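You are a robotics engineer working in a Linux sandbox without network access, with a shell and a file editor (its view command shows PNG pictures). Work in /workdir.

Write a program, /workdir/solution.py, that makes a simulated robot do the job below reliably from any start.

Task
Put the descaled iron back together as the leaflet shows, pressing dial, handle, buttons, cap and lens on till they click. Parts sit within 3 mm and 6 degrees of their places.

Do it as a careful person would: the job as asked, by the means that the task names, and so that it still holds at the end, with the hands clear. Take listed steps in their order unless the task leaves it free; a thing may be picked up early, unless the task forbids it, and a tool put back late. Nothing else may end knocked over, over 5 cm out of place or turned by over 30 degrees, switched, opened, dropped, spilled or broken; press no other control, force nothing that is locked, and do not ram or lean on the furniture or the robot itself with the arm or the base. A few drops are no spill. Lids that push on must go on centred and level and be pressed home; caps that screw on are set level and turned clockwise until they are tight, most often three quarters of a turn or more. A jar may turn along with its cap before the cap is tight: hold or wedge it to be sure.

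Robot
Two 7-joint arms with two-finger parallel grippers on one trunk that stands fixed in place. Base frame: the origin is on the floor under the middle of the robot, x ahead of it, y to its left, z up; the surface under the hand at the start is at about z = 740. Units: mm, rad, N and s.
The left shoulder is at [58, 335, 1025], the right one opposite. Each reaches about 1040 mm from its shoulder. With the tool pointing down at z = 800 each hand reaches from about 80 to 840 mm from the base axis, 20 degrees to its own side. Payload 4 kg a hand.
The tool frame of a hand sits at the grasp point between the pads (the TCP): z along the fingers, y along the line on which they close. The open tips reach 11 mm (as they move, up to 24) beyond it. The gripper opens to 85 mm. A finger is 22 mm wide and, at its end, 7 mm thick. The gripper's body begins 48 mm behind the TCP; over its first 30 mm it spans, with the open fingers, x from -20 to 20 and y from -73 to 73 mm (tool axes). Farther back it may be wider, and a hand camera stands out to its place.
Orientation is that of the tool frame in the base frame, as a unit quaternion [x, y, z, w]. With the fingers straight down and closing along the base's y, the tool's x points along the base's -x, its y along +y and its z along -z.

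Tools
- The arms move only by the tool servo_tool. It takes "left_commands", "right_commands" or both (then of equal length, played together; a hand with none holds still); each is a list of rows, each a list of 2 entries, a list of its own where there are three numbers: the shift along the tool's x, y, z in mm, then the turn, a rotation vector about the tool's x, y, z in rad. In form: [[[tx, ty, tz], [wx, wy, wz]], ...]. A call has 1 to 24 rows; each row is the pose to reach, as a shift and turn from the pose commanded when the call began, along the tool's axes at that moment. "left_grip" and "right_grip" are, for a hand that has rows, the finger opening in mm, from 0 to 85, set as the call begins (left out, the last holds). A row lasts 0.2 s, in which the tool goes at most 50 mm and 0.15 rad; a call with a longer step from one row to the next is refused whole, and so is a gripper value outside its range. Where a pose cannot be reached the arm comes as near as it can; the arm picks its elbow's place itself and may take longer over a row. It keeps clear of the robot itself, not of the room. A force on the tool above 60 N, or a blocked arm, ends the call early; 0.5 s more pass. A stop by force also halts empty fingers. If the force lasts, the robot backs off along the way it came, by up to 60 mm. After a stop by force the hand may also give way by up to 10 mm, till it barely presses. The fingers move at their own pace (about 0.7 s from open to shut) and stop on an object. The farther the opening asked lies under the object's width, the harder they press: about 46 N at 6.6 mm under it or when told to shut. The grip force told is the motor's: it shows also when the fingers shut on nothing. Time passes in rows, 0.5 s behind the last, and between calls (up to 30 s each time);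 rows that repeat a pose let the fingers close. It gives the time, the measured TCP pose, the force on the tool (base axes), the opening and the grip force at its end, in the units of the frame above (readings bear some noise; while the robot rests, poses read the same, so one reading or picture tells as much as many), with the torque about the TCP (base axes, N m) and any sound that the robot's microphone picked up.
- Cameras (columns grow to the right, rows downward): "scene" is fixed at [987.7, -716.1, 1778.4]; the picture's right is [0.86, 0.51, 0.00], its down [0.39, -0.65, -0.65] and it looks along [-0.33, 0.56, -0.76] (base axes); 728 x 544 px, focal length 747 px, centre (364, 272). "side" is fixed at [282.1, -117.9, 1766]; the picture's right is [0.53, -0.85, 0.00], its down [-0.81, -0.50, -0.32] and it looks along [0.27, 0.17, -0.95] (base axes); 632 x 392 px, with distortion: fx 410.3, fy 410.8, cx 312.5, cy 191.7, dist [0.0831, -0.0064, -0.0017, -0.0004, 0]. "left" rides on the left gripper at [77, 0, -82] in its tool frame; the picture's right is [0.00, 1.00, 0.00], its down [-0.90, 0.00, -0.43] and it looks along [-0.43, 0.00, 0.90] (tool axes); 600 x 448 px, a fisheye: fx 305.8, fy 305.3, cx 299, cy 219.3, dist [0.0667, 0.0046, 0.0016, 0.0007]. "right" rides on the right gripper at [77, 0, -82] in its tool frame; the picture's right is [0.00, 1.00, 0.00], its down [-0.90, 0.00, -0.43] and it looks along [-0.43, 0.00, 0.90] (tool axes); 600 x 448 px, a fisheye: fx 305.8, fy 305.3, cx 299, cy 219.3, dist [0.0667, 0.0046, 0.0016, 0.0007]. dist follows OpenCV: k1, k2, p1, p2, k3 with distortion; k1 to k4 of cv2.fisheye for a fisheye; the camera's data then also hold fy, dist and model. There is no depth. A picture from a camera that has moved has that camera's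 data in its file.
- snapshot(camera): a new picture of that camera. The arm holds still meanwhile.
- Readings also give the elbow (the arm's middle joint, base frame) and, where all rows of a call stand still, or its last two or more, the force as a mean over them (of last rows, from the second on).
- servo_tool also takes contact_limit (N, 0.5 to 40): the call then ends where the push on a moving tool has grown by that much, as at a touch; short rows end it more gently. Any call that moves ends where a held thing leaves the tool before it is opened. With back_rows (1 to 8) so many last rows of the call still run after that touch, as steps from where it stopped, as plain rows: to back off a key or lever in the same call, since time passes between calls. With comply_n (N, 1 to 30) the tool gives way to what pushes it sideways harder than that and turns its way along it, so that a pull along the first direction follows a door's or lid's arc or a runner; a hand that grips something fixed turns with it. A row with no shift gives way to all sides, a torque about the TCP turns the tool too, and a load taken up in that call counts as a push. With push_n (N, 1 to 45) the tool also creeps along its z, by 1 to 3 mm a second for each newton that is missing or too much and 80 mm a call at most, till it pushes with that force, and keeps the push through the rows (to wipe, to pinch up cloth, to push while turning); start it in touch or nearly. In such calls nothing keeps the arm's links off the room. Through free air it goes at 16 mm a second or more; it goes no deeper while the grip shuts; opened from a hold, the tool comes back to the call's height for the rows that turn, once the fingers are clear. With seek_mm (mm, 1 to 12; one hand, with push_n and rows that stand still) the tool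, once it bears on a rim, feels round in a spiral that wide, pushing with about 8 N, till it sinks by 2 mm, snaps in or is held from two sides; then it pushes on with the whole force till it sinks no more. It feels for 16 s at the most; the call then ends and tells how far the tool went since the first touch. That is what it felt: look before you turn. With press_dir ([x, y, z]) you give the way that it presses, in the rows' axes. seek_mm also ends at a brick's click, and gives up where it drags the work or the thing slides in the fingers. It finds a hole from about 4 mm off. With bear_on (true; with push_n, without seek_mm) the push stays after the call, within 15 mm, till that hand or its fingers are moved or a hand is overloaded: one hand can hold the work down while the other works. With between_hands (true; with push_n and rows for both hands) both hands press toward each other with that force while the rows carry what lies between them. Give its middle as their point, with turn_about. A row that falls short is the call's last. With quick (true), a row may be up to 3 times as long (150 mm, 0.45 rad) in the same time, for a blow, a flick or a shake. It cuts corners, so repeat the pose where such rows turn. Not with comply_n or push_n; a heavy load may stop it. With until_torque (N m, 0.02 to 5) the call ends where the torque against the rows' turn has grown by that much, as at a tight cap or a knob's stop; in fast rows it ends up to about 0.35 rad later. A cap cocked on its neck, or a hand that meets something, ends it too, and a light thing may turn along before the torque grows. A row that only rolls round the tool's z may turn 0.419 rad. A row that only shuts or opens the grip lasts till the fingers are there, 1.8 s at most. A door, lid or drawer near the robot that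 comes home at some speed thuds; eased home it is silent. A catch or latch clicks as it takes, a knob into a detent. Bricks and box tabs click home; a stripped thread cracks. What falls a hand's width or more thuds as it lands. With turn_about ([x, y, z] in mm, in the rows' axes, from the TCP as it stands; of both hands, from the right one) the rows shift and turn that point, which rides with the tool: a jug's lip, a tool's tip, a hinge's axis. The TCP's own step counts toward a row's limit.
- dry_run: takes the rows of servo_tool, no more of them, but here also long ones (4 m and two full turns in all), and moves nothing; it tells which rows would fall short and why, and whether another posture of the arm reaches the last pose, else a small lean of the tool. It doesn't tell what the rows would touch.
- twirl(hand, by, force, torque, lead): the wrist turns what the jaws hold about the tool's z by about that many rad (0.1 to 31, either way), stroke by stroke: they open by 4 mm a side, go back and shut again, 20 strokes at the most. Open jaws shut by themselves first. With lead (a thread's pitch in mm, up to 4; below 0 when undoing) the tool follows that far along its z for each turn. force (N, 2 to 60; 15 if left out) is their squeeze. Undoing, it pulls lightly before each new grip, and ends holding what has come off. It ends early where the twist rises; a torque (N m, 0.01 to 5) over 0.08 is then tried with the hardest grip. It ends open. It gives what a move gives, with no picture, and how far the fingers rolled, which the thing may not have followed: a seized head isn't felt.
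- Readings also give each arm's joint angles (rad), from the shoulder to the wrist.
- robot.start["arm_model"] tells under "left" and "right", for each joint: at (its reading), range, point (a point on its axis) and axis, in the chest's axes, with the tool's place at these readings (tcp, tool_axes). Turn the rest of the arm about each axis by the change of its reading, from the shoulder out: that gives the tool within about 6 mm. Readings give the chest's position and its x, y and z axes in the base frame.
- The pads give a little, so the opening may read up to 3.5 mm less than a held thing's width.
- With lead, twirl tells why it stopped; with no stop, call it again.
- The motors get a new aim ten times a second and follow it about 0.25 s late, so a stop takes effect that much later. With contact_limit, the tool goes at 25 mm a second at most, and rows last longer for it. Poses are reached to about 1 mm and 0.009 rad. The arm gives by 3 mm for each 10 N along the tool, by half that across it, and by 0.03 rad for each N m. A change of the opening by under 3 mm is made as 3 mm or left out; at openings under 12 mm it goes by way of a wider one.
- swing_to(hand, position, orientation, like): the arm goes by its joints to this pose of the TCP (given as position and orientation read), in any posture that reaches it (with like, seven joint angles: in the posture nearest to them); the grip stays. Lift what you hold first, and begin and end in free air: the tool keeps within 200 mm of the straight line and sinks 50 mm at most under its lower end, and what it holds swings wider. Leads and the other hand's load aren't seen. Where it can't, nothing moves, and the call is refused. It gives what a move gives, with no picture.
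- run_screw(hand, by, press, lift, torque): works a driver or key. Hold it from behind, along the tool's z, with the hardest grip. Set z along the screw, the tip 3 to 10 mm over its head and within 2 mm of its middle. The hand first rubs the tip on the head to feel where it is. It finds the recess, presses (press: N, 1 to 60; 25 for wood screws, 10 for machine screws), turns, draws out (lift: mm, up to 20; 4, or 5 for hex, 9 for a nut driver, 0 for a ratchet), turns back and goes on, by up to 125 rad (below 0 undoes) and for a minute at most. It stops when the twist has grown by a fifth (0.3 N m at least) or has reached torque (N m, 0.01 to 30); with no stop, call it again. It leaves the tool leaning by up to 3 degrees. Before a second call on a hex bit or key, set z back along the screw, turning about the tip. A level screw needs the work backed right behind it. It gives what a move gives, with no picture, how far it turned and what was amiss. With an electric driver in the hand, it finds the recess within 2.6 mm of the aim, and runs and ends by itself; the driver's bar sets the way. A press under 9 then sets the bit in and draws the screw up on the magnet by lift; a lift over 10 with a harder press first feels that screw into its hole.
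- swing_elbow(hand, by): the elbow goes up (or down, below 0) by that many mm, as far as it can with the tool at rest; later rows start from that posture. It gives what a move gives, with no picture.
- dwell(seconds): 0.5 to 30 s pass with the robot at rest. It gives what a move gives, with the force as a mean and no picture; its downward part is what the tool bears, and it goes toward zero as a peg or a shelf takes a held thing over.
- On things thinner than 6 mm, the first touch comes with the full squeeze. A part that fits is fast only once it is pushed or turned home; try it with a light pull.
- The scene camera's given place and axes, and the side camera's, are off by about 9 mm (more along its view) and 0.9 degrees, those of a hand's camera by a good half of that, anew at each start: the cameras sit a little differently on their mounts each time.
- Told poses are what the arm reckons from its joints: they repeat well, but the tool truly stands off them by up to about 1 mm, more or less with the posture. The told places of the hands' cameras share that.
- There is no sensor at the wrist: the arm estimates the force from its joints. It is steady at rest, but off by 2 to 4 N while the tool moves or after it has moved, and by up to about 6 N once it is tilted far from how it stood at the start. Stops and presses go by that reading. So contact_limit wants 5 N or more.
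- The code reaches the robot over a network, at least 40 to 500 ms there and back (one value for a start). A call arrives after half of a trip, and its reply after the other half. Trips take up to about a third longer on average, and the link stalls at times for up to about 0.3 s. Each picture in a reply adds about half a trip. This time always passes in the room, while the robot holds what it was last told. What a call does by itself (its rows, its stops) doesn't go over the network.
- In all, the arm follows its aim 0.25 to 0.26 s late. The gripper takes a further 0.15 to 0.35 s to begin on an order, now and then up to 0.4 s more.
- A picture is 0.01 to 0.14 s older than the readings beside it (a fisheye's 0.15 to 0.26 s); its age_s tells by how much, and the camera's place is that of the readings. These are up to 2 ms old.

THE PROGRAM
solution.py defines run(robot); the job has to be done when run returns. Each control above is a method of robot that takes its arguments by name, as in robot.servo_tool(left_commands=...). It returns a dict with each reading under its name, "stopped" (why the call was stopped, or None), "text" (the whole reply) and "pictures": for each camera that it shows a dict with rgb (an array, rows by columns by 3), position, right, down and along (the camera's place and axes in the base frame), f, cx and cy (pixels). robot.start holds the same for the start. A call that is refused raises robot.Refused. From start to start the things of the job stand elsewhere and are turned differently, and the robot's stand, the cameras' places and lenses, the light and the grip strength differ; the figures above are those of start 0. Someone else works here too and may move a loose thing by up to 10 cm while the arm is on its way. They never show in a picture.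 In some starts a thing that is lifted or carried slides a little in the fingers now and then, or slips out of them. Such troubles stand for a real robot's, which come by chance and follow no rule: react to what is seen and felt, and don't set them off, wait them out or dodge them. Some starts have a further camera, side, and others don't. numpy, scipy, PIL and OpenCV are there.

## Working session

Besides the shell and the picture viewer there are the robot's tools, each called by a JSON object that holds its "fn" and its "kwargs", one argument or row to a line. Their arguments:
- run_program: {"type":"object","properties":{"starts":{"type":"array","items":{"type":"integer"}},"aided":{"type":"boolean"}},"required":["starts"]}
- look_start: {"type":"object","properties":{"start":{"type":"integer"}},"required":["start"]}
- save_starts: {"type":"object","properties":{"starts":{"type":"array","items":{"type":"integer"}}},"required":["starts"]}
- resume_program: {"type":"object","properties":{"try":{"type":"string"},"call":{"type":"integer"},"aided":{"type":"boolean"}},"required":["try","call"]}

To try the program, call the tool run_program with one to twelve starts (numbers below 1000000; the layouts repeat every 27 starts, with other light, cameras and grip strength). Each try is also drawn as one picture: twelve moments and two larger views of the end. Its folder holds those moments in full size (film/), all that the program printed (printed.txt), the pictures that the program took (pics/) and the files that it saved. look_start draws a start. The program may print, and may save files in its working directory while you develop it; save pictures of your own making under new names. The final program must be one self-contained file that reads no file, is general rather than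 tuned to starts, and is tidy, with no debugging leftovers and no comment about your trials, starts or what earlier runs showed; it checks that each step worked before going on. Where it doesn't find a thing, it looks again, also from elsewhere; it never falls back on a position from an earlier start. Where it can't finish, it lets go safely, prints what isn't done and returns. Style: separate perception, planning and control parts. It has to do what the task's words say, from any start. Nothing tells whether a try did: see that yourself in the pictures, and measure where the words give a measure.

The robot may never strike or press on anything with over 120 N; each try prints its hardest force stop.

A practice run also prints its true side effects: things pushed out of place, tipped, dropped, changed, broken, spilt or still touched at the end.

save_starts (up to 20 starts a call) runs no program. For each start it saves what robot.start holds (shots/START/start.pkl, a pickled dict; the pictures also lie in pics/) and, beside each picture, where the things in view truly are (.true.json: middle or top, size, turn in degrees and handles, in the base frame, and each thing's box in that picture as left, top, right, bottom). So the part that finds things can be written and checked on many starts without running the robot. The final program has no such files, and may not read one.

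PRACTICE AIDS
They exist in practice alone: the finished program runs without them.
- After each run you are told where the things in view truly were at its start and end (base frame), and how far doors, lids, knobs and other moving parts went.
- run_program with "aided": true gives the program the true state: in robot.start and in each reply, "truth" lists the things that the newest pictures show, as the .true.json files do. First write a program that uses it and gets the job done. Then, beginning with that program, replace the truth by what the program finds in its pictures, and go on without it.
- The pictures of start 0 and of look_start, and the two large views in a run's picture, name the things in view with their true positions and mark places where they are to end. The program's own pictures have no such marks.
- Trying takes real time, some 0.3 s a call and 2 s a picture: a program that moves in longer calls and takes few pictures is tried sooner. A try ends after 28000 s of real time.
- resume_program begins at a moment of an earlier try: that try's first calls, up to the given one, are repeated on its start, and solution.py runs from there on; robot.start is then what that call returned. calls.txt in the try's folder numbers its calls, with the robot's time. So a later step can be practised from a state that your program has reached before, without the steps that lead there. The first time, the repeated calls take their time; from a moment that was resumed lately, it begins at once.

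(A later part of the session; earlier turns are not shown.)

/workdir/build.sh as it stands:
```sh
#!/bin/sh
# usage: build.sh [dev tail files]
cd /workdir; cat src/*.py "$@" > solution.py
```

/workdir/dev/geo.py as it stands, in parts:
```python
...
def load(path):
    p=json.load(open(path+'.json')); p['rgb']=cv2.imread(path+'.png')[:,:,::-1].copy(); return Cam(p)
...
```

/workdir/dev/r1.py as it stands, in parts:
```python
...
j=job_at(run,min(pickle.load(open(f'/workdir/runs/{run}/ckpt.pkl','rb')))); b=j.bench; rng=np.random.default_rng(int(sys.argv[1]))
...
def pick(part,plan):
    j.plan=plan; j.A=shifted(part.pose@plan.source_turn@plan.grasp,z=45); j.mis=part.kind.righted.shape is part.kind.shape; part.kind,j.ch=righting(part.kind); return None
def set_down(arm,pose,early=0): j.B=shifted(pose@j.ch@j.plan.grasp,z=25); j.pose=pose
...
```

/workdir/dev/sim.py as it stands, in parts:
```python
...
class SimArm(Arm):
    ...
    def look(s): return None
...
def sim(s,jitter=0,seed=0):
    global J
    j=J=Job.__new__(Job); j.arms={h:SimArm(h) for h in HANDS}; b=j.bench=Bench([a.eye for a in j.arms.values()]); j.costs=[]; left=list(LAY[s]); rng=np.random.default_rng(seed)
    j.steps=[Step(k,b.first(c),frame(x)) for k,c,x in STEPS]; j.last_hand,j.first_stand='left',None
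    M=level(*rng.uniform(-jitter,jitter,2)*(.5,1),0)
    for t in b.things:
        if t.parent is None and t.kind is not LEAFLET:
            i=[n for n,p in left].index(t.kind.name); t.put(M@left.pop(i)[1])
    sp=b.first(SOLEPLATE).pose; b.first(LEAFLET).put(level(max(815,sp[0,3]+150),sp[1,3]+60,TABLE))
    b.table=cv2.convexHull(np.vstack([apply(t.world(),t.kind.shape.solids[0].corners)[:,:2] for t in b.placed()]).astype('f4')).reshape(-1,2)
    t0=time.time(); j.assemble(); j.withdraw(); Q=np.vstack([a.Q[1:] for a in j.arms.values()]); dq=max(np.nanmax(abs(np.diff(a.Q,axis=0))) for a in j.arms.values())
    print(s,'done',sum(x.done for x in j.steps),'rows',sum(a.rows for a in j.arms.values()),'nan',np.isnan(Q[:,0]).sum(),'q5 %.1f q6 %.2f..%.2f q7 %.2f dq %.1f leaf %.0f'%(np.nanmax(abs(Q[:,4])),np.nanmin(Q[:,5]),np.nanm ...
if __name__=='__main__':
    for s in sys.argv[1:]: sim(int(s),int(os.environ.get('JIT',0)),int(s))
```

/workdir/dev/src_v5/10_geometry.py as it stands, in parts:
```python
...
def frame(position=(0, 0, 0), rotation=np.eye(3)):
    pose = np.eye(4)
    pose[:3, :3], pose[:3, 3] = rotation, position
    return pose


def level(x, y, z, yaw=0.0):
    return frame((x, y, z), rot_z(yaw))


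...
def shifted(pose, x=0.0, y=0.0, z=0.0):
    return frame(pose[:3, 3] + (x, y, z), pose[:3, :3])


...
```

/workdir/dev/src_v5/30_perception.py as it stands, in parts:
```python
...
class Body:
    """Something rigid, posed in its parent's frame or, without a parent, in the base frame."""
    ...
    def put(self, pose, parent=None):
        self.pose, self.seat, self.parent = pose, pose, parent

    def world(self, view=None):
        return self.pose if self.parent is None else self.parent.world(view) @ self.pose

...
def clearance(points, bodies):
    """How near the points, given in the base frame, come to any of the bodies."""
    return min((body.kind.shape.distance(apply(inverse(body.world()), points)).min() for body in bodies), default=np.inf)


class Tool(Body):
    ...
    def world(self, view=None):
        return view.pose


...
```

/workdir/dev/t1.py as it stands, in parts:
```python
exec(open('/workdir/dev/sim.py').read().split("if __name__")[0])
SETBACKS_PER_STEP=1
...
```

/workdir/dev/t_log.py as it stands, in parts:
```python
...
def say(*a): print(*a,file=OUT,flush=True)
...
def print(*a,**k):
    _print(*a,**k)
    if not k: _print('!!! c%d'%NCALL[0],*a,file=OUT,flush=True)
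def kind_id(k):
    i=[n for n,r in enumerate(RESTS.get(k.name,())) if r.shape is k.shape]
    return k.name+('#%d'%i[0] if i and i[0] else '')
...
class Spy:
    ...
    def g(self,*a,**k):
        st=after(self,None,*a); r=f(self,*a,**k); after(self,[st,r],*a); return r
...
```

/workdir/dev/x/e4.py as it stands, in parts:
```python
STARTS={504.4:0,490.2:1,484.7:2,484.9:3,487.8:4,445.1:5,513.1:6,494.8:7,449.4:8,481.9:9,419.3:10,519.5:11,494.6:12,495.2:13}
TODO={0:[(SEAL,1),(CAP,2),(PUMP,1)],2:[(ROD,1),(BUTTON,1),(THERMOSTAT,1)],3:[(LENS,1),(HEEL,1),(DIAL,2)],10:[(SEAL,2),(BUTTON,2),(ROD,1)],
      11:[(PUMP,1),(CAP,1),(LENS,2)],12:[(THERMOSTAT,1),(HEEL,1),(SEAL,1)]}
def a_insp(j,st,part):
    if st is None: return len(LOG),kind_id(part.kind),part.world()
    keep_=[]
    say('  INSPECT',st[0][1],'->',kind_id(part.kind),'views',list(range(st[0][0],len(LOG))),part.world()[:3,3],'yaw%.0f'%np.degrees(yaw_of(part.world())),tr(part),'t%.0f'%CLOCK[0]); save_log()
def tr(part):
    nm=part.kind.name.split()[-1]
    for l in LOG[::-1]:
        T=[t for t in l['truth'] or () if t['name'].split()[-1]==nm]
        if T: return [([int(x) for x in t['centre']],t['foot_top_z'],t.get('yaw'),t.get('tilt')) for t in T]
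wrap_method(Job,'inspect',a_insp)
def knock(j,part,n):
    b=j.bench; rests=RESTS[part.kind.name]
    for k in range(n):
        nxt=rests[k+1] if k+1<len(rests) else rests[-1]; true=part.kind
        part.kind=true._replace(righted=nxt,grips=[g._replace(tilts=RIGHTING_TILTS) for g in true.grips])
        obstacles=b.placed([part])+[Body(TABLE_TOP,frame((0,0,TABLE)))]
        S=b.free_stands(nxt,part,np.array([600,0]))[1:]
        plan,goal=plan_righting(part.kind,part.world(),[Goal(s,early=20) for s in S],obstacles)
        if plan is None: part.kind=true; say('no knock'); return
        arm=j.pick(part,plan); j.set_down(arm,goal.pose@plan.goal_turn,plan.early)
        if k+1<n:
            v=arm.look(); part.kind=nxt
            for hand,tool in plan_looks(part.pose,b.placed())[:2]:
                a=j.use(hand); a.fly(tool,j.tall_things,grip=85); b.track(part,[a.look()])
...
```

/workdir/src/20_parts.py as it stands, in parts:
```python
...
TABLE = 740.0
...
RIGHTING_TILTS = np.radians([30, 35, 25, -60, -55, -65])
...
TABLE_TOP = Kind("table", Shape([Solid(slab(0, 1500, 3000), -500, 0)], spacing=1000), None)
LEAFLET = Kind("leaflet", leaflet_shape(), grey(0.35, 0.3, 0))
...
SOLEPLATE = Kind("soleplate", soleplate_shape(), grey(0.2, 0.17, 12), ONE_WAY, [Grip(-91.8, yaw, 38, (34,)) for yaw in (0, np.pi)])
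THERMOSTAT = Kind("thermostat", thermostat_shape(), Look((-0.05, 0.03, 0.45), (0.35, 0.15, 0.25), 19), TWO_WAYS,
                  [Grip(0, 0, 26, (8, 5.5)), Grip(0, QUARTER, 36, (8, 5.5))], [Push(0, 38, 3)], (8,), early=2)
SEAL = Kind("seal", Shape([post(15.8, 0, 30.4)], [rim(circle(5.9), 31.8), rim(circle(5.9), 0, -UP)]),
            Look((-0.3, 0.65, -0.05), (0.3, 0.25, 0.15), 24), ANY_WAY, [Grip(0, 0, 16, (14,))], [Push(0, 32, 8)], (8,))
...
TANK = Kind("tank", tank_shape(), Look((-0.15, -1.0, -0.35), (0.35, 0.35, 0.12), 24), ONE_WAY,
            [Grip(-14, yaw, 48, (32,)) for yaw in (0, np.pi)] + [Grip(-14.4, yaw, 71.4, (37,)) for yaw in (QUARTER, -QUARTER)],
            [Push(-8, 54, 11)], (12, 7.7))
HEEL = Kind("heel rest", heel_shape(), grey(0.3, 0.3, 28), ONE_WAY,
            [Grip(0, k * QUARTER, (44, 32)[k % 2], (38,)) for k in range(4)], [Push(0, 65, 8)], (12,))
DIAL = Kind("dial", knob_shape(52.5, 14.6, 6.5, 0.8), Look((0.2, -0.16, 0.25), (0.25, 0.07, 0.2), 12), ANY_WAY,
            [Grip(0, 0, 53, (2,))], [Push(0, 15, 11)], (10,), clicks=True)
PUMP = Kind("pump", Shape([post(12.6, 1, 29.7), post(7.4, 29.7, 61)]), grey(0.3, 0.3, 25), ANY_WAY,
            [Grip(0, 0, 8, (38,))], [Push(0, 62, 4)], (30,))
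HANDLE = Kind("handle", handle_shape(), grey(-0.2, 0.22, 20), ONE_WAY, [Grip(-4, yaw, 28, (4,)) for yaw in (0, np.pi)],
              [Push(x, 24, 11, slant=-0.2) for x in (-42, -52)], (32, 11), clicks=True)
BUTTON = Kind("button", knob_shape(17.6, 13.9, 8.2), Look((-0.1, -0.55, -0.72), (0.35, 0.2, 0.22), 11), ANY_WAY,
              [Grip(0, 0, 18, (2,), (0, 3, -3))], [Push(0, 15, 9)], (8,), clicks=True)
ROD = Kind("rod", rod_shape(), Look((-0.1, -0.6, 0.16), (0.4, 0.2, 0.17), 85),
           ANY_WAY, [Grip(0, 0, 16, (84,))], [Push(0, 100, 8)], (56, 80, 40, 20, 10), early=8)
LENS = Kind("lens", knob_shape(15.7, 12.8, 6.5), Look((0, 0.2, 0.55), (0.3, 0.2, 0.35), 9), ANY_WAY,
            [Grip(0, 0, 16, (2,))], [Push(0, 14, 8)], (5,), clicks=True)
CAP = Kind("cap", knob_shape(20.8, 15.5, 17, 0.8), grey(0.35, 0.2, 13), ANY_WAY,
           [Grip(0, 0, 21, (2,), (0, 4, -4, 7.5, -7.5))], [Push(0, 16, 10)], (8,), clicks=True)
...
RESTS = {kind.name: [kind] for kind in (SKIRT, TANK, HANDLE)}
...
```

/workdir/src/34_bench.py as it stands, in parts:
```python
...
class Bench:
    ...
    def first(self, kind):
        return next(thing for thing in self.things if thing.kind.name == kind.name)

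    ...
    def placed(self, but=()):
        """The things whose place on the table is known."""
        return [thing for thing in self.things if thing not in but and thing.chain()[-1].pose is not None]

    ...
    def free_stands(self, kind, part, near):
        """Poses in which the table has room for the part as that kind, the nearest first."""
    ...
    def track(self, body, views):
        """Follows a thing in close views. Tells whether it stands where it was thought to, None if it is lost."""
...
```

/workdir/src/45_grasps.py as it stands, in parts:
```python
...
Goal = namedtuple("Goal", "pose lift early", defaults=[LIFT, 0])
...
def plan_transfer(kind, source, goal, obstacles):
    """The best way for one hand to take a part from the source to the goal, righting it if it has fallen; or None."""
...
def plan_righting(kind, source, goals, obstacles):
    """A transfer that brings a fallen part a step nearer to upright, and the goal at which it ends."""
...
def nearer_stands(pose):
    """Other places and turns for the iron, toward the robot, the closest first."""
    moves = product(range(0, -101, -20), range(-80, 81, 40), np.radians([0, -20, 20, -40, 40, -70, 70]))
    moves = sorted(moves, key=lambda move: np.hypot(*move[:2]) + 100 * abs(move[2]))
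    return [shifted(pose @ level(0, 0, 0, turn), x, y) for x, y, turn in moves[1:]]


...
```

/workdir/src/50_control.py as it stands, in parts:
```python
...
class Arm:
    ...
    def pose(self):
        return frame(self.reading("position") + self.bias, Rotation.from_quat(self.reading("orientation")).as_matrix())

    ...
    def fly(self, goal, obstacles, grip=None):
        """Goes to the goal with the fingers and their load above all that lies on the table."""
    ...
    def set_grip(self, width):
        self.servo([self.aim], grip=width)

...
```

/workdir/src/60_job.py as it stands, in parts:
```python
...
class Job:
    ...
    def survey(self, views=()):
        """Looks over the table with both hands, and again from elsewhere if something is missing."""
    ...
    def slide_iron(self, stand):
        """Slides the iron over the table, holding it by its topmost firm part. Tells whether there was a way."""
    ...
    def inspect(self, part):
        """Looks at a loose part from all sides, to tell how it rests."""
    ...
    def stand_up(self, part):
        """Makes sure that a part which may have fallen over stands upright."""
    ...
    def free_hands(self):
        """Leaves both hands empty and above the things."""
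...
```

```bash
cd /workdir; python3 - <<'E'
import re,glob,pickle
out={}
for s in range(14):
    for f in sorted(glob.glob(f'/workdir/runs/0[12]*_start{s}/log.txt')):
        m=re.search(r'leaf (-?\d+),(-?\d+)/(-?\d+)',open(f).read())
        if m: out[s]=tuple(map(int,m.groups()))
print(out); pickle.dump(out,open('/workdir/dev/leaves.pkl','wb'))
s=open('/workdir/dev/sim.py').read()
s=s.replace("b.first(LEAFLET).put(level(max(815,sp[0,3]+150),sp[1,3]+60,TABLE))","x,y,a=pickle.load(open('/workdir/dev/leaves.pkl','rb')).get(s,(max(815,sp[0,3]+150),sp[1,3]+60,0)); b.first(LEAFLET).put(M@level(x,y,TABLE,np.radians(a)))")
s=s.replace("int(os.environ.get('JIT',0)),int(s))","int(os.environ.get('JIT',0)),int(s)+int(os.environ.get('SEED',0)))")
open('/workdir/dev/sim.py','w').write(s)
E
(JIT=70 timeout 570 python3 dev/sim.py $(seq 0 13) > v/old.txt 2>&1 &); timeout 570 python3 dev/sim.py 6 2>&1 | tail -20;  JIT=70 SEED=50 timeout 520 python3 dev/sim.py $(seq 0 13) 2>&1 | uniq | cut -c1-200; sleep 5; echo; uniq v/old.txt | cut -c1-200
```

```text
{0: (841, 119, 0), 1: (856, 179, -1), 2: (849, 239, 13), 3: (874, 108, -7), 4: (779, 27, 6), 5: (822, -106, 10), 6: (926, -47, 13), 7: (764, 242, -11), 8: (815, 20, -1), 9: (780, -27, 1), 10: (851, 168, 0), 11: (843, 64, -6), 12: (813, 55, 5), 13: (745, 158, -4)}
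6 done 14 rows 1410 nan 0 q5 1.2 q6 0.28..1.81 q7 2.72 dq 0.5 leaf 36 thL8 seL7 skL22 taR16 heL12 diR0 diL3 puL3 puL3 haL5 buR12 buR11 roL11 leR14 caR15 19s
0 done 14 rows 1325 nan 0 q5 1.1 q6 0.23..1.46 q7 2.71 dq 0.3 leaf 23 thL10 seL0 skL22 taR6 heL1 diL1 puL0 puL0 haL1 buR10 buR10 roL6 leL7 caR10 25s
1 done 14 rows 1272 nan 0 q5 0.4 q6 0.24..1.54 q7 2.71 dq 0.3 leaf 82 thL9 seL2 skL22 taR4 heL4 diR13 puL0 puL0 haL2 buL7 buL10 roL5 leR8 caL5 27s
2 done 14 rows 1177 nan 0 q5 0.9 q6 0.24..1.87 q7 2.71 dq 0.4 leaf 31 thR10 seL0 skL21 taL4 heL1 diR13 puL0 puL0 haL0 buL7 buL7 roL2 leL7 caL25 27s
3 done 14 rows 1281 nan 0 q5 0.6 q6 0.51..1.47 q7 2.71 dq 0.3 leaf 18 thL15 seL0 skL22 taR5 heL0 diL21 puL0 puL0 haL1 buL7 buL9 roL6 leL8 caR11 25s
4 done 14 rows 1196 nan 0 q5 0.8 q6 0.22..1.54 q7 2.71 dq 0.4 leaf 70 thR9 seL0 skL22 taR1 heL0 diL1 puL0 puL0 haL0 buL7 buL7 roL3 leL7 caR5 28s
5 done 14 rows 1290 nan 0 q5 0.3 q6 0.28..1.73 q7 2.71 dq 0.4 leaf 71 thR8 seL1 skL25 taR4 heL0 diR0 puL1 puL1 haR1 buL7 buR11 roR5 leR7 haL6 caL11 haL8 29s
6 done 14 rows 1494 nan 0 q5 1.3 q6 0.24..1.80 q7 2.71 dq 0.4 leaf 37 thL11 seR11 skL22 taR10 heL14 diR0 diL10 puR4 puR4 haL10 buR10 buR11 roR13 leR13 caR15 15s
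7 done 14 rows 1189 nan 0 q5 0.3 q6 0.31..1.49 q7 2.71 dq 0.3 leaf 35 thR8 seL0 skL22 taR2 heL0 diR1 puL0 puL0 haL0 buL7 buR12 roL2 leR7 caL13 29s
8 done 14 rows 1249 nan 0 q5 0.5 q6 0.20..1.45 q7 2.71 dq 0.3 leaf 27 thL8 seL1 skL22 taR0 heL1 diR1 puL0 puL0 haL0 buR7 buR7 roL2 leR10 caR5 28s
9 done 14 rows 1096 nan 0 q5 0.3 q6 0.30..1.58 q7 2.71 dq 0.4 leaf 19 thR8 seL0 skL22 taL0 heL3 diL0 puL0 puL0 haL0 buR7 buR8 roL2 leR8 caR5 29s
10 done 14 rows 1267 nan 0 q5 0.4 q6 0.31..1.51 q7 2.71 dq 0.3 leaf 69 thR8 seL0 skL22 taR1 heL4 diR1 puL0 puL0 haL2 buL7 buR8 roL4 leR7 caL7 25s
11 done 14 rows 1189 nan 0 q5 0.3 q6 0.36..1.54 q7 2.71 dq 0.3 leaf 39 thR9 seL0 skL22 taR0 heL0 diL1 puR0 puR0 haL1 buR7 buR7 roR3 leR9 caR5 27s
12 done 14 rows 1204 nan 0 q5 0.9 q6 0.21..1.64 q7 2.75 dq 0.3 leaf 41 thL8 seL0 skL32 taL1 heL2 diL8 puL0 puL1 haL5 buR13 buL8 roL10 leL8 caL6 20s
13 done 14 rows 1134 nan 0 q5 0.4 q6 0.20..1.64 q7 2.71 dq 0.3 leaf 20 thL8 seL0 skL22 taL0 heL0 diR8 puL0 puL0 haL0 buL7 buR9 roL2 leL7 caR5 28s

0 done 14 rows 1314 nan 0 q5 0.4 q6 0.32..1.59 q7 2.71 dq 0.4 leaf 23 thR9 seR0 skL22 taR2 heL0 diL2 puL1 puL1 haL2 buR8 buR9 roR7 leL8 caR6 27s
1 done 14 rows 1135 nan 0 q5 0.8 q6 0.26..1.53 q7 2.71 dq 0.3 leaf 81 thL8 seL0 skL22 taL3 heL2 diR16 puL0 puL0 haL0 buL7 buL10 roL2 leL8 caL5 28s
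2 done 14 rows 1130 nan 0 q5 1.0 q6 0.31..1.87 q7 2.71 dq 0.4 leaf 31 thR8 seL0 skL21 taL4 heL0 diR3 puL0 puL0 haL0 buL7 buL7 roL2 leL7 caL24 27s
3 done 14 rows 1328 nan 0 q5 0.5 q6 0.37..1.62 q7 2.71 dq 0.4 leaf 24 thR12 seL2 skL22 taR2 heL0 diR28 puL1 puL1 haL2 buL8 buR9 roL8 leL10 caR9 24s
4 done 14 rows 1258 nan 0 q5 0.6 q6 0.22..1.65 q7 2.71 dq 0.3 leaf 70 thR12 seL0 skL22 taR3 heL0 diL2 puL0 puL0 haL0 buL7 buL8 roL3 leL7 caR5 29s
5 done 14 rows 1305 nan 0 q5 0.3 q6 0.29..1.73 q7 2.71 dq 0.4 leaf 71 thR8 seL1 skL25 taR3 heL0 diR0 puR0 puL2 haR0 buL7 buR10 roR5 leR7 haL7 caL11 haL9 29s
6 done 14 rows 1413 nan 0 q5 1.1 q6 0.21..1.79 q7 2.71 dq 0.5 leaf 36 thL9 seL7 skL22 taR13 heL12 diR0 diL4 puL3 puL4 haL6 buR11 buR11 roL12 leR14 caR14 18s
7 done 14 rows 1072 nan 0 q5 0.4 q6 0.21..1.49 q7 2.71 dq 0.3 leaf 35 thR8 seL0 skL22 taL0 heL0 diL2 puL0 puL0 haL0 buL7 buR14 roL2 leL7 caL10 29s
8 done 14 rows 1243 nan 0 q5 0.5 q6 0.21..1.44 q7 2.71 dq 0.3 leaf 27 thL8 seL1 skL22 taR0 heL1 diR2 puL0 puL0 haL0 buL7 buR7 roL2 leR10 caR5 28s
9 done 14 rows 1211 nan 0 q5 0.3 q6 0.27..1.60 q7 2.71 dq 0.4 leaf 19 thR8 seL0 skR32 taR0 heL0 heR0 diL0 puL0 puL0 haL0 buR7 buR8 roL2 leR7 caR5 27s
10 done 14 rows 1247 nan 0 q5 0.6 q6 0.26..1.56 q7 2.71 dq 0.3 leaf 81 thR9 seL0 skL23 taR3 heL8 diL6 puL0 puL1 haL5 buL7 buL10 roL7 leR8 caL9 21s
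11 done 14 rows 1114 nan 0 q5 0.3 q6 0.47..1.55 q7 2.71 dq 0.4 leaf 39 thR9 seL0 skL22 taR0 heL0 diR0 puR0 puR0 haL1 buR7 buR7 roR2 leR8 caR5 27s
12 done 14 rows 1187 nan 0 q5 1.0 q6 0.22..1.59 q7 2.77 dq 0.3 leaf 41 thL8 seL0 skL31 taL0 heL1 diL2 puL0 puL0 haL1 buR13 buL7 roL5 leL7 caL5 25s
13 done 14 rows 1179 nan 0 q5 0.3 q6 0.20..1.43 q7 2.71 dq 0.3 leaf 23 thL8 seL0 skL22 taL1 heL0 diR9 puL0 puL0 haL0 buL7 buR9 roL2 leL7 caR5 28s
```

```bash
cd /workdir; python3 - <<'E'
s=open('dev/x/e4.py').read()
a=s.index('TODO='); b=s.index('def a_insp'); c=s.index('def knock')
s=s[:a]+'''TODO={0:[(CAP,2),(BUTTON,1),(SOLEPLATE,9)],2:[(BUTTON,2),(THERMOSTAT,1),(SEAL,0)],3:[(LENS,1),(CAP,1),(PUMP,0)],10:[(LENS,2),(SEAL,1),(ROD,0)],
      11:[(CAP,0),(LENS,0),(BUTTON,0),(DIAL,0),(THERMOSTAT,0),(HEEL,0)],12:[(THERMOSTAT,2),(SEAL,1),(TANK,0),(HANDLE,0)]}
'''+s[b:c]+'''def roomy(b,kind,part):
    others=b.placed([part]); S=b.free_stands(kind,part,np.array([620,0]))
    S=[s for s in S[::3] if s is not part.stand]
    return sorted(S,key=lambda s:-min(clearance(shifted(s,z=8)[None,:3,3],others),75))
def knock(j,part,n):
    b=j.bench; rests=RESTS[part.kind.name]
    for k in range(4):
        if kind_id(part.kind).endswith('#%d'%n): return
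        true=part.kind; nxt=rests[n] if true.righted or true is THERMOSTAT else rests[1]
        part.kind=true._replace(righted=nxt,grips=[g._replace(tilts=RIGHTING_TILTS) for g in true.grips])
        obstacles=b.placed([part])+[Body(TABLE_TOP,frame((0,0,TABLE)))]
        plan,goal=plan_righting(part.kind,part.world(),[Goal(s,early=12) for s in roomy(b,nxt,part)],obstacles)
        if plan is None: part.kind=true; say('no knock'); return
        arm=j.pick(part,plan); j.set_down(arm,goal.pose@plan.goal_turn,plan.early)
        if nxt is not rests[n]: j.inspect(part)
def drop(j,part):
    b=j.bench
    for s in roomy(b,part.kind,part)[:40]:
        plan=plan_transfer(part.kind,part.world(),Goal(s),b.placed([part]))
        if plan and plan.cost<40: break
    arm=j.pick(part,plan); arm.fly(shifted(s@plan.goal_turn@arm.grasp,z=110),j.tall_things); arm.load=None; arm.set_grip(arm.width+8); part.put(s); say('DROPPED',part.kind.name,s[:2,3])
def assemble(j):
    s=STARTS[min(STARTS,key=lambda x:abs(x-j.arms['left'].robot.start['left_position'][0]))]
    j.survey([a.first_view for a in j.arms.values()]); parts=[]
    for kind,n in TODO[s]:
        part=j.bench.first(kind)
        try:
            if n==9:
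                say('slid',any(j.slide_iron(x) for x in nearer_stands(part.pose)[40:])); a=j.arms[j.last_hand]; j.bench.track(part,[a.look()]); say(tr(part)); continue
            parts.append(part); knock(j,part,n) if n else drop(j,part)
        except Setback as e: print('knock',e); j.free_hands()
    for p in parts: p.kind=RESTS[p.kind.name][0]
    j.survey(); say('TRUTH',[tr(p) for p in parts])
    for p in parts:
        for k in range(2):
            try:
                if p.pose is None: print('missing',p.kind.name); break
                j.stand_up(p); break
            except Setback as e: print('up',e); j.free_hands(); j.survey()
Job.assemble=assemble
'''
open('dev/x/e5.py','w').write(s)
E
./build.sh dev/t_log.py dev/x/e5.py; python3 -c "import solution" && rm -f log.txt; timeout 300 python3 dev/r1.py 3 2>&1 | tail -3 | cut -c1-250
```

```text
  File "/workdir/dev/r1.py", line 6, in jump
    W=route(hand,A,joint_angles(hand,A)[6],B,np.zeros((0,3)),j.tall_things); Q=np.array([joint_angles(hand,w) for w in W]); return abs(np.diff(Q,axis=0)).max(),abs(Q[:,6]).max()
TypeError: route() takes 5 positional arguments but 6 were given
```

```bash
cd /workdir; sed -i 's/route(hand,A,joint_angles(hand,A)\[6\],B,/route(hand,A,B,/' dev/r1.py; (timeout 300 python3 dev/r1.py 2 027_start8 > v/r1b.txt 2>&1 &); timeout 300 python3 dev/r1.py 1 2>&1 | sed 's/([0-9,-]*) L//g' | cut -c1-200; sleep 15; sed 's/([0-9,-]*) L//g' v/r1b.txt | cut -c1-200
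```

```text
thermostat 36 4 Mc0 t-0 j0.2 q0.7 c16 t25 j0.3 q2.3 2s | 3 c11 t30 j0.2 q2.1 0s | 4 Mc0 t-7 j0.2 q1.1 c16 t25 j0.3 q2.3 2s | 3 Mc2 t-7 j0.3 q1.6 c16 t25 j0.3 q2.3 0s
thermostat 26 4 Mc1 t-0 j0.2 q0.6 c31 t30 j0.4 q2.7 1s | 4 c12 t25 j0.2 q2.5 0s | 4 c11 t35 j0.2 q2.5 0s | 4 c17 t35 j0.2 q2.7 0s
seal 16 4 c10 t25 j0.1 q2.5 0s | 4 c9 t30 j0.2 q2.4 0s | 4 Mc12 t-0 j0.2 q0.9 c14 t25 j0.4 q2.4 2s | 4 c9 t30 j0.2 q2.5 0s
heel rest 38 4 Mc0 t-7 j0.1 q1.1 c3 t35 j0.2 q2.5 2s | 4 Mc0 t-7 j0.2 q1.9 c3 t35 j0.2 q2.5 2s | 4 c4 t25 j0.2 q2.6 0s | 4 c9 t25 j0.4 q2.2 0s
dial 52 3 c21 t25 j0.4 q2.4 0s | 4 c19 t25 j0.2 q2.4 0s | 4 Mc1 t-14 j0.1 q1.3 c18 t25 j0.4 q2.4 1s | 4 c13 t35 j0.2 q2.2 0s
dial 15 3 c7 t35 j0.2 q2.5 0s | 4 c12 t30 j0.3 q2.5 0s | 3 c11 t30 j0.2 q2.5 0s | 4 c5 t35 j0.2 q2.5 1s
pump 13 3 Mc7 t-0 j0.1 q1.7 c9 t30 j0.1 q2.4 3s | 4 c9 t25 j0.2 q2.3 0s | 4 c11 t30 j0.2 q2.5 0s | 4 c12 t25 j0.3 q2.4 0s
button 18 4 c20 t30 j0.2 q2.3 0s | 3 c37 t30 j0.2 q2.6 0s | 3 Mc15 t-7 j0.2 q0.7 c25 t25 j0.4 q2.4 2s | 4 c31 t25 j0.4 q2.7 0s
button 14 4 c22 t30 j0.2 q2.6 1s | 4 c21 t35 j0.2 q2.5 1s | 1 c37 t35 j0.2 q2.7 0s | 4 c32 t35 j0.2 q2.7 1s
rod 16 4 Mc15 t-0 j0.3 q0.4 c7 t30 j0.2 q2.2 0s | 4 c9 t25 j0.2 q2.3 0s | 3 Mc15 t-7 j0.1 q0.7 c7 t30 j0.2 q2.2 0s | 4 c14 t30 j0.2 q2.5 0s
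lens 16 3 Mc16 t-0 j0.1 q1.9 c26 t25 j0.4 q2.4 0s | 4 Mc15 t-7 j0.1 q0.7 c26 t25 j0.4 q2.4 0s | 4 c20 t35 j0.2 q2.1 0s | 3 Mc16 t-0 j0.1 q1.8 c26 t25 j0.4 q2.4 0s
lens 13 3 c22 t30 j0.1 q2.1 0s | 4 c29 t25 j0.2 q2.7 4s | 3 c21 t35 j0.2 q2.3 1s | 4 c22 t35 j0.2 q2.4 1s
cap 21 4 c26 t25 j0.1 q2.7 0s | 4 c26 t25 j0.4 q2.3 0s | 4 c19 t30 j0.2 q2.4 0s | 4 c27 t35 j0.2 q2.5 0s
cap 16 4 c24 t35 j0.2 q2.5 1s | 4 c19 t35 j0.2 q2.6 0s | 4 c16 t30 j0.2 q2.4 0s | 4 c20 t25 j0.2 q2.6 2s
thermostat 36 4 Mc1 t-14 j0.1 q1.8 c15 t30 j0.1 q2.4 1s | 4 c11 t30 j0.2 q2.5 0s | 4 Mc1 t-7 j0.2 q1.8 c15 t30 j0.1 q2.4 3s | 4 c23 t35 j0.2 q2.5 0s
thermostat 26 3 c20 t25 j0.3 q2.4 0s | 4 c14 t30 j0.2 q2.4 0s | 4 Mc1 t-0 j0.2 q0.9 c13 t35 j0.2 q2.5 4s | 3 Mc3 t-0 j0.1 q2.4 c13 t35 j0.2 q2.5 2s
seal 16 3 Mc12 t-7 j0.2 q0.8 c9 t30 j0.2 q2.4 2s | 4 Mc12 t-0 j0.1 q1.0 c9 t30 j0.2 q2.4 0s | 4 Mc13 t-0 j0.1 q2.3 c9 t30 j0.2 q2.4 3s | 4 c12 t25 j0.2 q2.6 0s
heel rest 38 4 Mc0 t-7 j0.2 q2.2 c8 t35 j0.2 q2.6 0s | 4 c1 t35 j0.2 q2.1 0s | 3 c2 t30 j0.2 q2.4 0s | 4 c7 t35 j0.3 q2.3 0s
dial 52 3 c21 t30 j0.2 q2.7 0s | 3 c24 t35 j0.2 q2.2 0s | 3 c19 t30 j0.2 q2.7 0s | 3 c17 t30 j0.1 q2.5 0s
dial 15 4 c10 t35 j0.3 q2.7 0s | 4 c7 t30 j0.2 q2.4 2s | 3 c12 t30 j0.2 q2.6 2s | 3 c5 t30 j0.1 q2.5 0s
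pump 13 4 c10 t35 j0.2 q2.4 0s | 4 Mc7 t-7 j0.2 q1.8 c10 t30 j0.1 q2.4 5s | 4 c10 t30 j0.2 q2.4 0s | 4 c21 t30 j0.4 q2.6 0s
button 18 4 Mc18 t-14 j0.1 q2.3 c22 t30 j0.3 q2.4 7s | 3 Mc20 t7 j0.1 q2.5 c22 t30 j0.3 q2.4 1s | 3 c29 t25 j0.2 q2.8 0s | 4 c22 t30 j0.3 q2.2 0s
button 14 4 c27 t35 j0.2 q2.3 2s | 4 c26 t35 j0.2 q2.6 1s | 4 c36 t35 j0.3 q2.7 2s | 3 c26 t35 j0.2 q2.4 7s
rod 16 4 c17 t30 j0.3 q2.2 0s | 3 c7 t25 j0.1 q2.2 0s | 4 Mc15 t-0 j0.2 q1.2 c7 t25 j0.2 q2.2 0s | 4 c7 t25 j0.1 q2.2 0s
lens 16 4 Mc15 t-0 j0.2 q1.0 c23 t30 j0.2 q2.5 1s | 4 c28 t35 j0.2 q2.6 0s | 4 Mc15 t-0 j0.2 q1.6 c23 t30 j0.2 q2.5 4s | 4 Mc21 t14 j0.3 q0.7 c23 t30 j0.2 q2.5 0s
```

{"fn": "run_program", "kwargs": {
  "starts": [0,2,3,10,11,12],
  "aided": true
}}

```text
start 0: the program ran to its end; ended at 1271 s after 553 calls; force stops 0; side effects: none; picture: runs/030_start0/film.png
truly, at the start (base frame, mm): steel iron soleplate middle [656.0, 58.0, 762.0], turned -92.0 degrees; cream thermostat middle [630.0, -149.0, 759.0], turned -167.0 degrees; red steam seal middle [449.0, 216.0, 756.0], turned 25.0 degrees; dark heat skirt middle [662.0, 266.0, 748.0], turned -2.0 degrees; teal water tank middle [744.0, -214.0, 767.0], turned 159.0 degrees; white heel rest middle [714.0, 461.0, 772.0], turned -117.0 degrees; white piston pump middle [491.0, 86.0, 777.0], turned -91.0 degrees; white piston pump middle [490.0, 36.0, 777.0], turned -91.0 degrees; green anti-scale rod middle [489.0, -15.0, 796.0], turned -91.0 degrees; yellow heat dial middle [530.0, -163.0, 747.0], turned 136.0 degrees; iron handle middle [482.0, 342.0, 755.0], turned 94.0 degrees; blue pump button middle [580.0, -342.0, 747.0], turned -123.0 degrees; blue pump button middle [536.0, -338.0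, 747.0], turned 68.0 degrees; white filler cap middle [780.0, -52.0, 748.0], turned 98.0 degrees; orange pilot lens middle [567.0, 46.0, 747.0], turned -121.0 degrees; wooden parts rack middle [491.0, 61.0, 760.0], turned -91.0 degrees
truly, at the end (base frame, mm): steel iron soleplate middle [653.0, 58.0, 762.0], turned -94.0 degrees; cream thermostat middle [630.0, -149.0, 759.0], turned -167.0 degrees; red steam seal middle [449.0, 216.0, 756.0], turned 25.0 degrees; dark heat skirt middle [662.0, 266.0, 748.0], turned -2.0 degrees; teal water tank middle [744.0, -214.0, 767.0], turned 159.0 degrees; white heel rest middle [714.0, 461.0, 772.0], turned -117.0 degrees; white piston pump middle [491.0, 85.0, 777.0], turned -91.0 degrees; white piston pump middle [490.0, 35.0, 777.0], turned -91.0 degrees; green anti-scale rod middle [490.0, -16.0, 796.0], turned -91.0 degrees; yellow heat dial middle [530.0, -163.0, 747.0], turned 136.0 degrees; iron handle middle [482.0, 342.0, 755.0], turned 94.0 degrees; blue pump button middle [580.0, -342.0, 747.0], turned -123.0 degrees; blue pump button middle [515.0, -86.0, 747.0], turned -151.0 degrees; white filler cap middle [559.0, -9.0, 748.0], turned -72.0 degrees; orange pilot lens middle [567.0, 46.0, 747.0], turned -121.0 degrees
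Not done: thermostat, seal, skirt, tank, heel rest, dial, pump, pump, handle, button, button, rod, lens, cap.

start 2: the program ran to its end; ended at 808 s after 293 calls; force stops 0; side effects: none; picture: runs/030_start2/film.png
truly, at the start (base frame, mm): steel iron soleplate middle [630.0, 146.0, 762.0], turned 102.0 degrees; cream thermostat middle [481.0, -284.0, 759.0], turned 66.0 degrees; red steam seal middle [577.0, -37.0, 756.0], turned -139.0 degrees; dark heat skirt middle [598.0, 481.0, 748.0], turned 88.0 degrees; teal water tank middle [699.0, -97.0, 767.0], turned -28.0 degrees; white heel rest middle [713.0, 422.0, 772.0], turned 20.0 degrees; white piston pump middle [511.0, 88.0, 777.0], turned -89.0 degrees; white piston pump middle [512.0, 38.0, 777.0], turned -89.0 degrees; green anti-scale rod middle [513.0, -13.0, 796.0], turned -89.0 degrees; yellow heat dial middle [647.0, -258.0, 747.0], turned -126.0 degrees; iron handle middle [464.0, 509.0, 755.0], turned -103.0 degrees; blue pump button middle [465.0, -171.0, 747.0], turned -144.0 degrees; blue pump button middle [477.0, 297.0, 747.0], turned 52.0 degrees; white filler cap middle [890.0, -75.0, 748.0], turned 66.0 degrees; orange pilot lens middle [461.0, -62.0, 747.0], turned 163.0 degrees; wooden parts rack middle [512.0, 63.0, 760.0], turned -89.0 degrees
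truly, at the end (base frame, mm): 
up the seal is not where it was
Not done: thermostat, seal, skirt, tank, heel rest, dial, pump, pump, handle, button, button, rod, lens, cap.

start 3: the program ran to its end; ended at 1796 s after 831 calls; force stops 0; side effects: none; picture: runs/030_start3/film.png
truly, at the start (base frame, mm): steel iron soleplate middle [718.0, 99.0, 762.0], turned -81.0 degrees; cream thermostat middle [648.0, -260.0, 759.0], turned 99.0 degrees; red steam seal middle [599.0, 102.0, 756.0], turned 18.0 degrees; dark heat skirt middle [682.0, 322.0, 748.0], turned 6.0 degrees; teal water tank middle [537.0, -299.0, 767.0], turned 163.0 degrees; white heel rest middle [549.0, 469.0, 772.0], turned 146.0 degrees; white piston pump middle [501.0, 61.0, 777.0], turned -106.0 degrees; white piston pump middle [487.0, 13.0, 777.0], turned -106.0 degrees; green anti-scale rod middle [474.0, -36.0, 796.0], turned -106.0 degrees; yellow heat dial middle [819.0, -170.0, 747.0], turned -179.0 degrees; iron handle middle [485.0, 315.0, 755.0], turned 113.0 degrees; blue pump button middle [581.0, -49.0, 747.0], turned 168.0 degrees; blue pump button middle [743.0, -74.0, 747.0], turned 118.0 degrees; white filler cap middle [556.0, 182.0, 748.0], turned 20.0 degrees; orange pilot lens middle [650.0, -141.0, 747.0], turned -58.0 degrees; wooden parts rack middle [494.0, 37.0, 760.0], turned -106.0 degrees
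truly, at the end (base frame, mm): steel iron soleplate middle [718.0, 99.0, 762.0], turned -81.0 degrees; cream thermostat middle [648.0, -260.0, 759.0], turned 99.0 degrees; red steam seal middle [599.0, 102.0, 756.0], turned 18.0 degrees; dark heat skirt middle [682.0, 322.0, 748.0], turned 6.0 degrees; teal water tank middle [537.0, -299.0, 767.0], turned 163.0 degrees; white heel rest middle [549.0, 469.0, 772.0], turned 146.0 degrees; white piston pump middle [621.0, 20.0, 771.0], turned -149.0 degrees; white piston pump middle [487.0, 13.0, 777.0], turned -105.0 degrees; green anti-scale rod middle [474.0, -36.0, 796.0], turned -105.0 degrees; yellow heat dial middle [819.0, -170.0, 747.0], turned -179.0 degrees; iron handle middle [485.0, 315.0, 755.0], turned 113.0 degrees; blue pump button middle [581.0, -49.0, 747.0], turned 168.0 degrees; blue pump button middle [743.0, -74.0, 747.0], turned 118.0 degrees; white filler cap middle [515.0, -88.0, 748.0], turned -49.0 degrees; orange pilot lens middle [648.0, -70.0, 747.0], turned -33.0 degrees
up the cap does not stay upright
up the cap does not stay upright
Not done: thermostat, seal, skirt, tank, heel rest, dial, pump, pump, handle, button, button, rod, lens, cap.

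start 10: the program ran to its end; ended at 386 s after 195 calls; force stops 0; side effects: ir lens is still touched; picture: runs/030_start10/film.png
truly, at the start (base frame, mm): steel iron soleplate middle [660.0, 81.0, 762.0], turned 95.0 degrees; cream thermostat middle [474.0, -304.0, 759.0], turned -121.0 degrees; red steam seal middle [467.0, 256.0, 756.0], turned -88.0 degrees; dark heat skirt middle [698.0, 309.0, 748.0], turned -11.0 degrees; teal water tank middle [755.0, -126.0, 767.0], turned 112.0 degrees; white heel rest middle [650.0, 462.0, 772.0], turned -89.0 degrees; white piston pump middle [537.0, 114.0, 777.0], turned -86.0 degrees; white piston pump middle [540.0, 64.0, 777.0], turned -86.0 degrees; green anti-scale rod middle [544.0, 13.0, 796.0], turned -86.0 degrees; yellow heat dial middle [522.0, -97.0, 747.0], turned -109.0 degrees; iron handle middle [516.0, 388.0, 755.0], turned -78.0 degrees; blue pump button middle [460.0, 143.0, 747.0], turned 57.0 degrees; blue pump button middle [631.0, -105.0, 747.0], turned 2.0 degrees; white filler cap middle [623.0, -171.0, 748.0], turned 87.0 degrees; orange pilot lens middle [476.0, 79.0, 747.0], turned -92.0 degrees; wooden parts rack middle [539.0, 89.0, 760.0], turned -86.0 degrees
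truly, at the end (base frame, mm): steel iron soleplate middle [660.0, 81.0, 762.0], turned 95.0 degrees; cream thermostat middle [474.0, -304.0, 759.0], turned -121.0 degrees; red steam seal middle [467.0, 256.0, 756.0], turned -88.0 degrees; dark heat skirt middle [698.0, 309.0, 748.0], turned -11.0 degrees; teal water tank middle [755.0, -126.0, 767.0], turned 112.0 degrees; white heel rest middle [650.0, 462.0, 772.0], turned -89.0 degrees; white piston pump middle [537.0, 114.0, 777.0], turned -86.0 degrees; white piston pump middle [540.0, 64.0, 777.0], turned -86.0 degrees; green anti-scale rod middle [544.0, 13.0, 796.0], turned -86.0 degrees; yellow heat dial middle [522.0, -97.0, 747.0], turned -109.0 degrees; iron handle middle [516.0, 388.0, 755.0], turned -78.0 degrees; blue pump button middle [460.0, 143.0, 747.0], turned 57.0 degrees; blue pump button middle [631.0, -105.0, 747.0], turned 2.0 degrees; white filler cap middle [623.0, -171.0, 748.0], turned 87.0 degrees; orange pilot lens middle [767.0, 235.0, 757.0], turned 14.0 degrees; leaflet middle [931.0, 166.0, 873.0], turned -90.0 degrees
knock something lies under the lens
<run_path>.Setback: the lens cannot be set down

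start 11: the program ran to its end; ended at 2344 s after 887 calls; force stops 0; side effects: none; picture: runs/030_start11/film.png
truly, at the start (base frame, mm): steel iron soleplate middle [631.0, -41.0, 762.0], turned -99.0 degrees; cream thermostat middle [760.0, -477.0, 759.0], turned 18.0 degrees; red steam seal middle [566.0, 255.0, 756.0], turned -131.0 degrees; dark heat skirt middle [676.0, 165.0, 748.0], turned 0.0 degrees; teal water tank middle [619.0, -465.0, 767.0], turned -155.0 degrees; white heel rest middle [707.0, 322.0, 772.0], turned -173.0 degrees; white piston pump middle [488.0, 64.0, 777.0], turned -92.0 degrees; white piston pump middle [486.0, 14.0, 777.0], turned -92.0 degrees; green anti-scale rod middle [484.0, -37.0, 796.0], turned -92.0 degrees; yellow heat dial middle [502.0, -250.0, 747.0], turned 33.0 degrees; iron handle middle [456.0, 311.0, 755.0], turned -122.0 degrees; blue pump button middle [464.0, -166.0, 747.0], turned 169.0 degrees; blue pump button middle [601.0, -238.0, 747.0], turned 133.0 degrees; white filler cap middle [750.0, -142.0, 748.0], turned -85.0 degrees; orange pilot lens middle [820.0, -326.0, 747.0], turned -91.0 degrees; wooden parts rack middle [487.0, 39.0, 760.0], turned -92.0 degrees
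truly, at the end (base frame, mm): steel iron soleplate middle [631.0, -41.0, 762.0], turned -99.0 degrees; cream thermostat middle [526.0, -66.0, 753.0], turned -178.0 degrees; red steam seal middle [566.0, 255.0, 756.0], turned -131.0 degrees; dark heat skirt middle [676.0, 165.0, 748.0], turned 0.0 degrees; teal water tank middle [619.0, -465.0, 767.0], turned -155.0 degrees; white heel rest middle [682.0, 262.0, 772.0], turned -179.0 degrees; white piston pump middle [488.0, 64.0, 777.0], turned -92.0 degrees; white piston pump middle [486.0, 14.0, 777.0], turned -92.0 degrees; green anti-scale rod middle [484.0, -37.0, 796.0], turned -92.0 degrees; yellow heat dial middle [529.0, -278.0, 747.0], turned 15.0 degrees; iron handle middle [456.0, 311.0, 755.0], turned -122.0 degrees; blue pump button middle [464.0, -166.0, 747.0], turned 169.0 degrees; blue pump button middle [621.0, -248.0, 747.0], turned 149.0 degrees; white filler cap middle [799.0, -182.0, 751.0], turned -168.0 degrees; orange pilot lens middle [858.0, -204.0, 747.0], turned 86.0 degrees
knock the right arm stopped in row 2 (right hand): the held thing left the tool; the commanded pose is now the measured one
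up no hand can right the cap
up no hand can right the cap
up something lies under the lens
up the thermostat does not stay upright
up the thermostat does not stay upright
Not done: thermostat, seal, skirt, tank, heel rest, dial, pump, pump, handle, button, button, rod, lens, cap.

start 12: the program ran to its end; ended at 791 s after 300 calls; force stops 0; side effects: none; picture: runs/030_start12/film.png
truly, at the start (base frame, mm): steel iron soleplate middle [696.0, 59.0, 762.0], turned 87.0 degrees; cream thermostat middle [401.0, -252.0, 759.0], turned -38.0 degrees; red steam seal middle [601.0, 197.0, 756.0], turned -121.0 degrees; dark heat skirt middle [598.0, 357.0, 748.0], turned -95.0 degrees; teal water tank middle [546.0, 32.0, 767.0], turned -166.0 degrees; white heel rest middle [777.0, 359.0, 772.0], turned 83.0 degrees; white piston pump middle [421.0, 71.0, 777.0], turned -82.0 degrees; white piston pump middle [428.0, 22.0, 777.0], turned -82.0 degrees; green anti-scale rod middle [436.0, -29.0, 796.0], turned -82.0 degrees; yellow heat dial middle [673.0, -147.0, 747.0], turned 129.0 degrees; iron handle middle [493.0, 265.0, 755.0], turned 92.0 degrees; blue pump button middle [585.0, -334.0, 747.0], turned 58.0 degrees; blue pump button middle [568.0, -191.0, 747.0], turned -28.0 degrees; white filler cap middle [506.0, -293.0, 748.0], turned 31.0 degrees; orange pilot lens middle [459.0, -239.0, 747.0], turned -164.0 degrees; wooden parts rack middle [425.0, 47.0, 760.0], turned -82.0 degrees
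truly, at the end (base frame, mm): steel iron soleplate middle [696.0, 59.0, 762.0], turned 87.0 degrees; cream thermostat middle [566.0, 174.0, 750.0], turned 135.0 degrees; red steam seal middle [528.0, -68.0, 756.0], turned 7.0 degrees; dark heat skirt middle [598.0, 357.0, 748.0], turned -95.0 degrees; teal water tank middle [524.0, 54.0, 767.0], turned 89.0 degrees; white heel rest middle [777.0, 359.0, 772.0], turned 83.0 degrees; white piston pump middle [421.0, 71.0, 777.0], turned -82.0 degrees; white piston pump middle [428.0, 22.0, 777.0], turned -82.0 degrees; green anti-scale rod middle [436.0, -29.0, 796.0], turned -82.0 degrees; yellow heat dial middle [673.0, -147.0, 747.0], turned 129.0 degrees; iron handle middle [465.0, -151.0, 755.0], turned 137.0 degrees; blue pump button middle [585.0, -334.0, 747.0], turned 58.0 degrees; blue pump button middle [568.0, -191.0, 747.0], turned -28.0 degrees; white filler cap middle [506.0, -293.0, 748.0], turned 31.0 degrees; orange pilot lens middle [459.0, -239.0, 747.0], turned -164.0 degrees
up the thermostat is not where it was
up the thermostat is not where it was
Not done: thermostat, seal, skirt, tank, heel rest, dial, pump, pump, handle, button, button, rod, lens, cap.
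```

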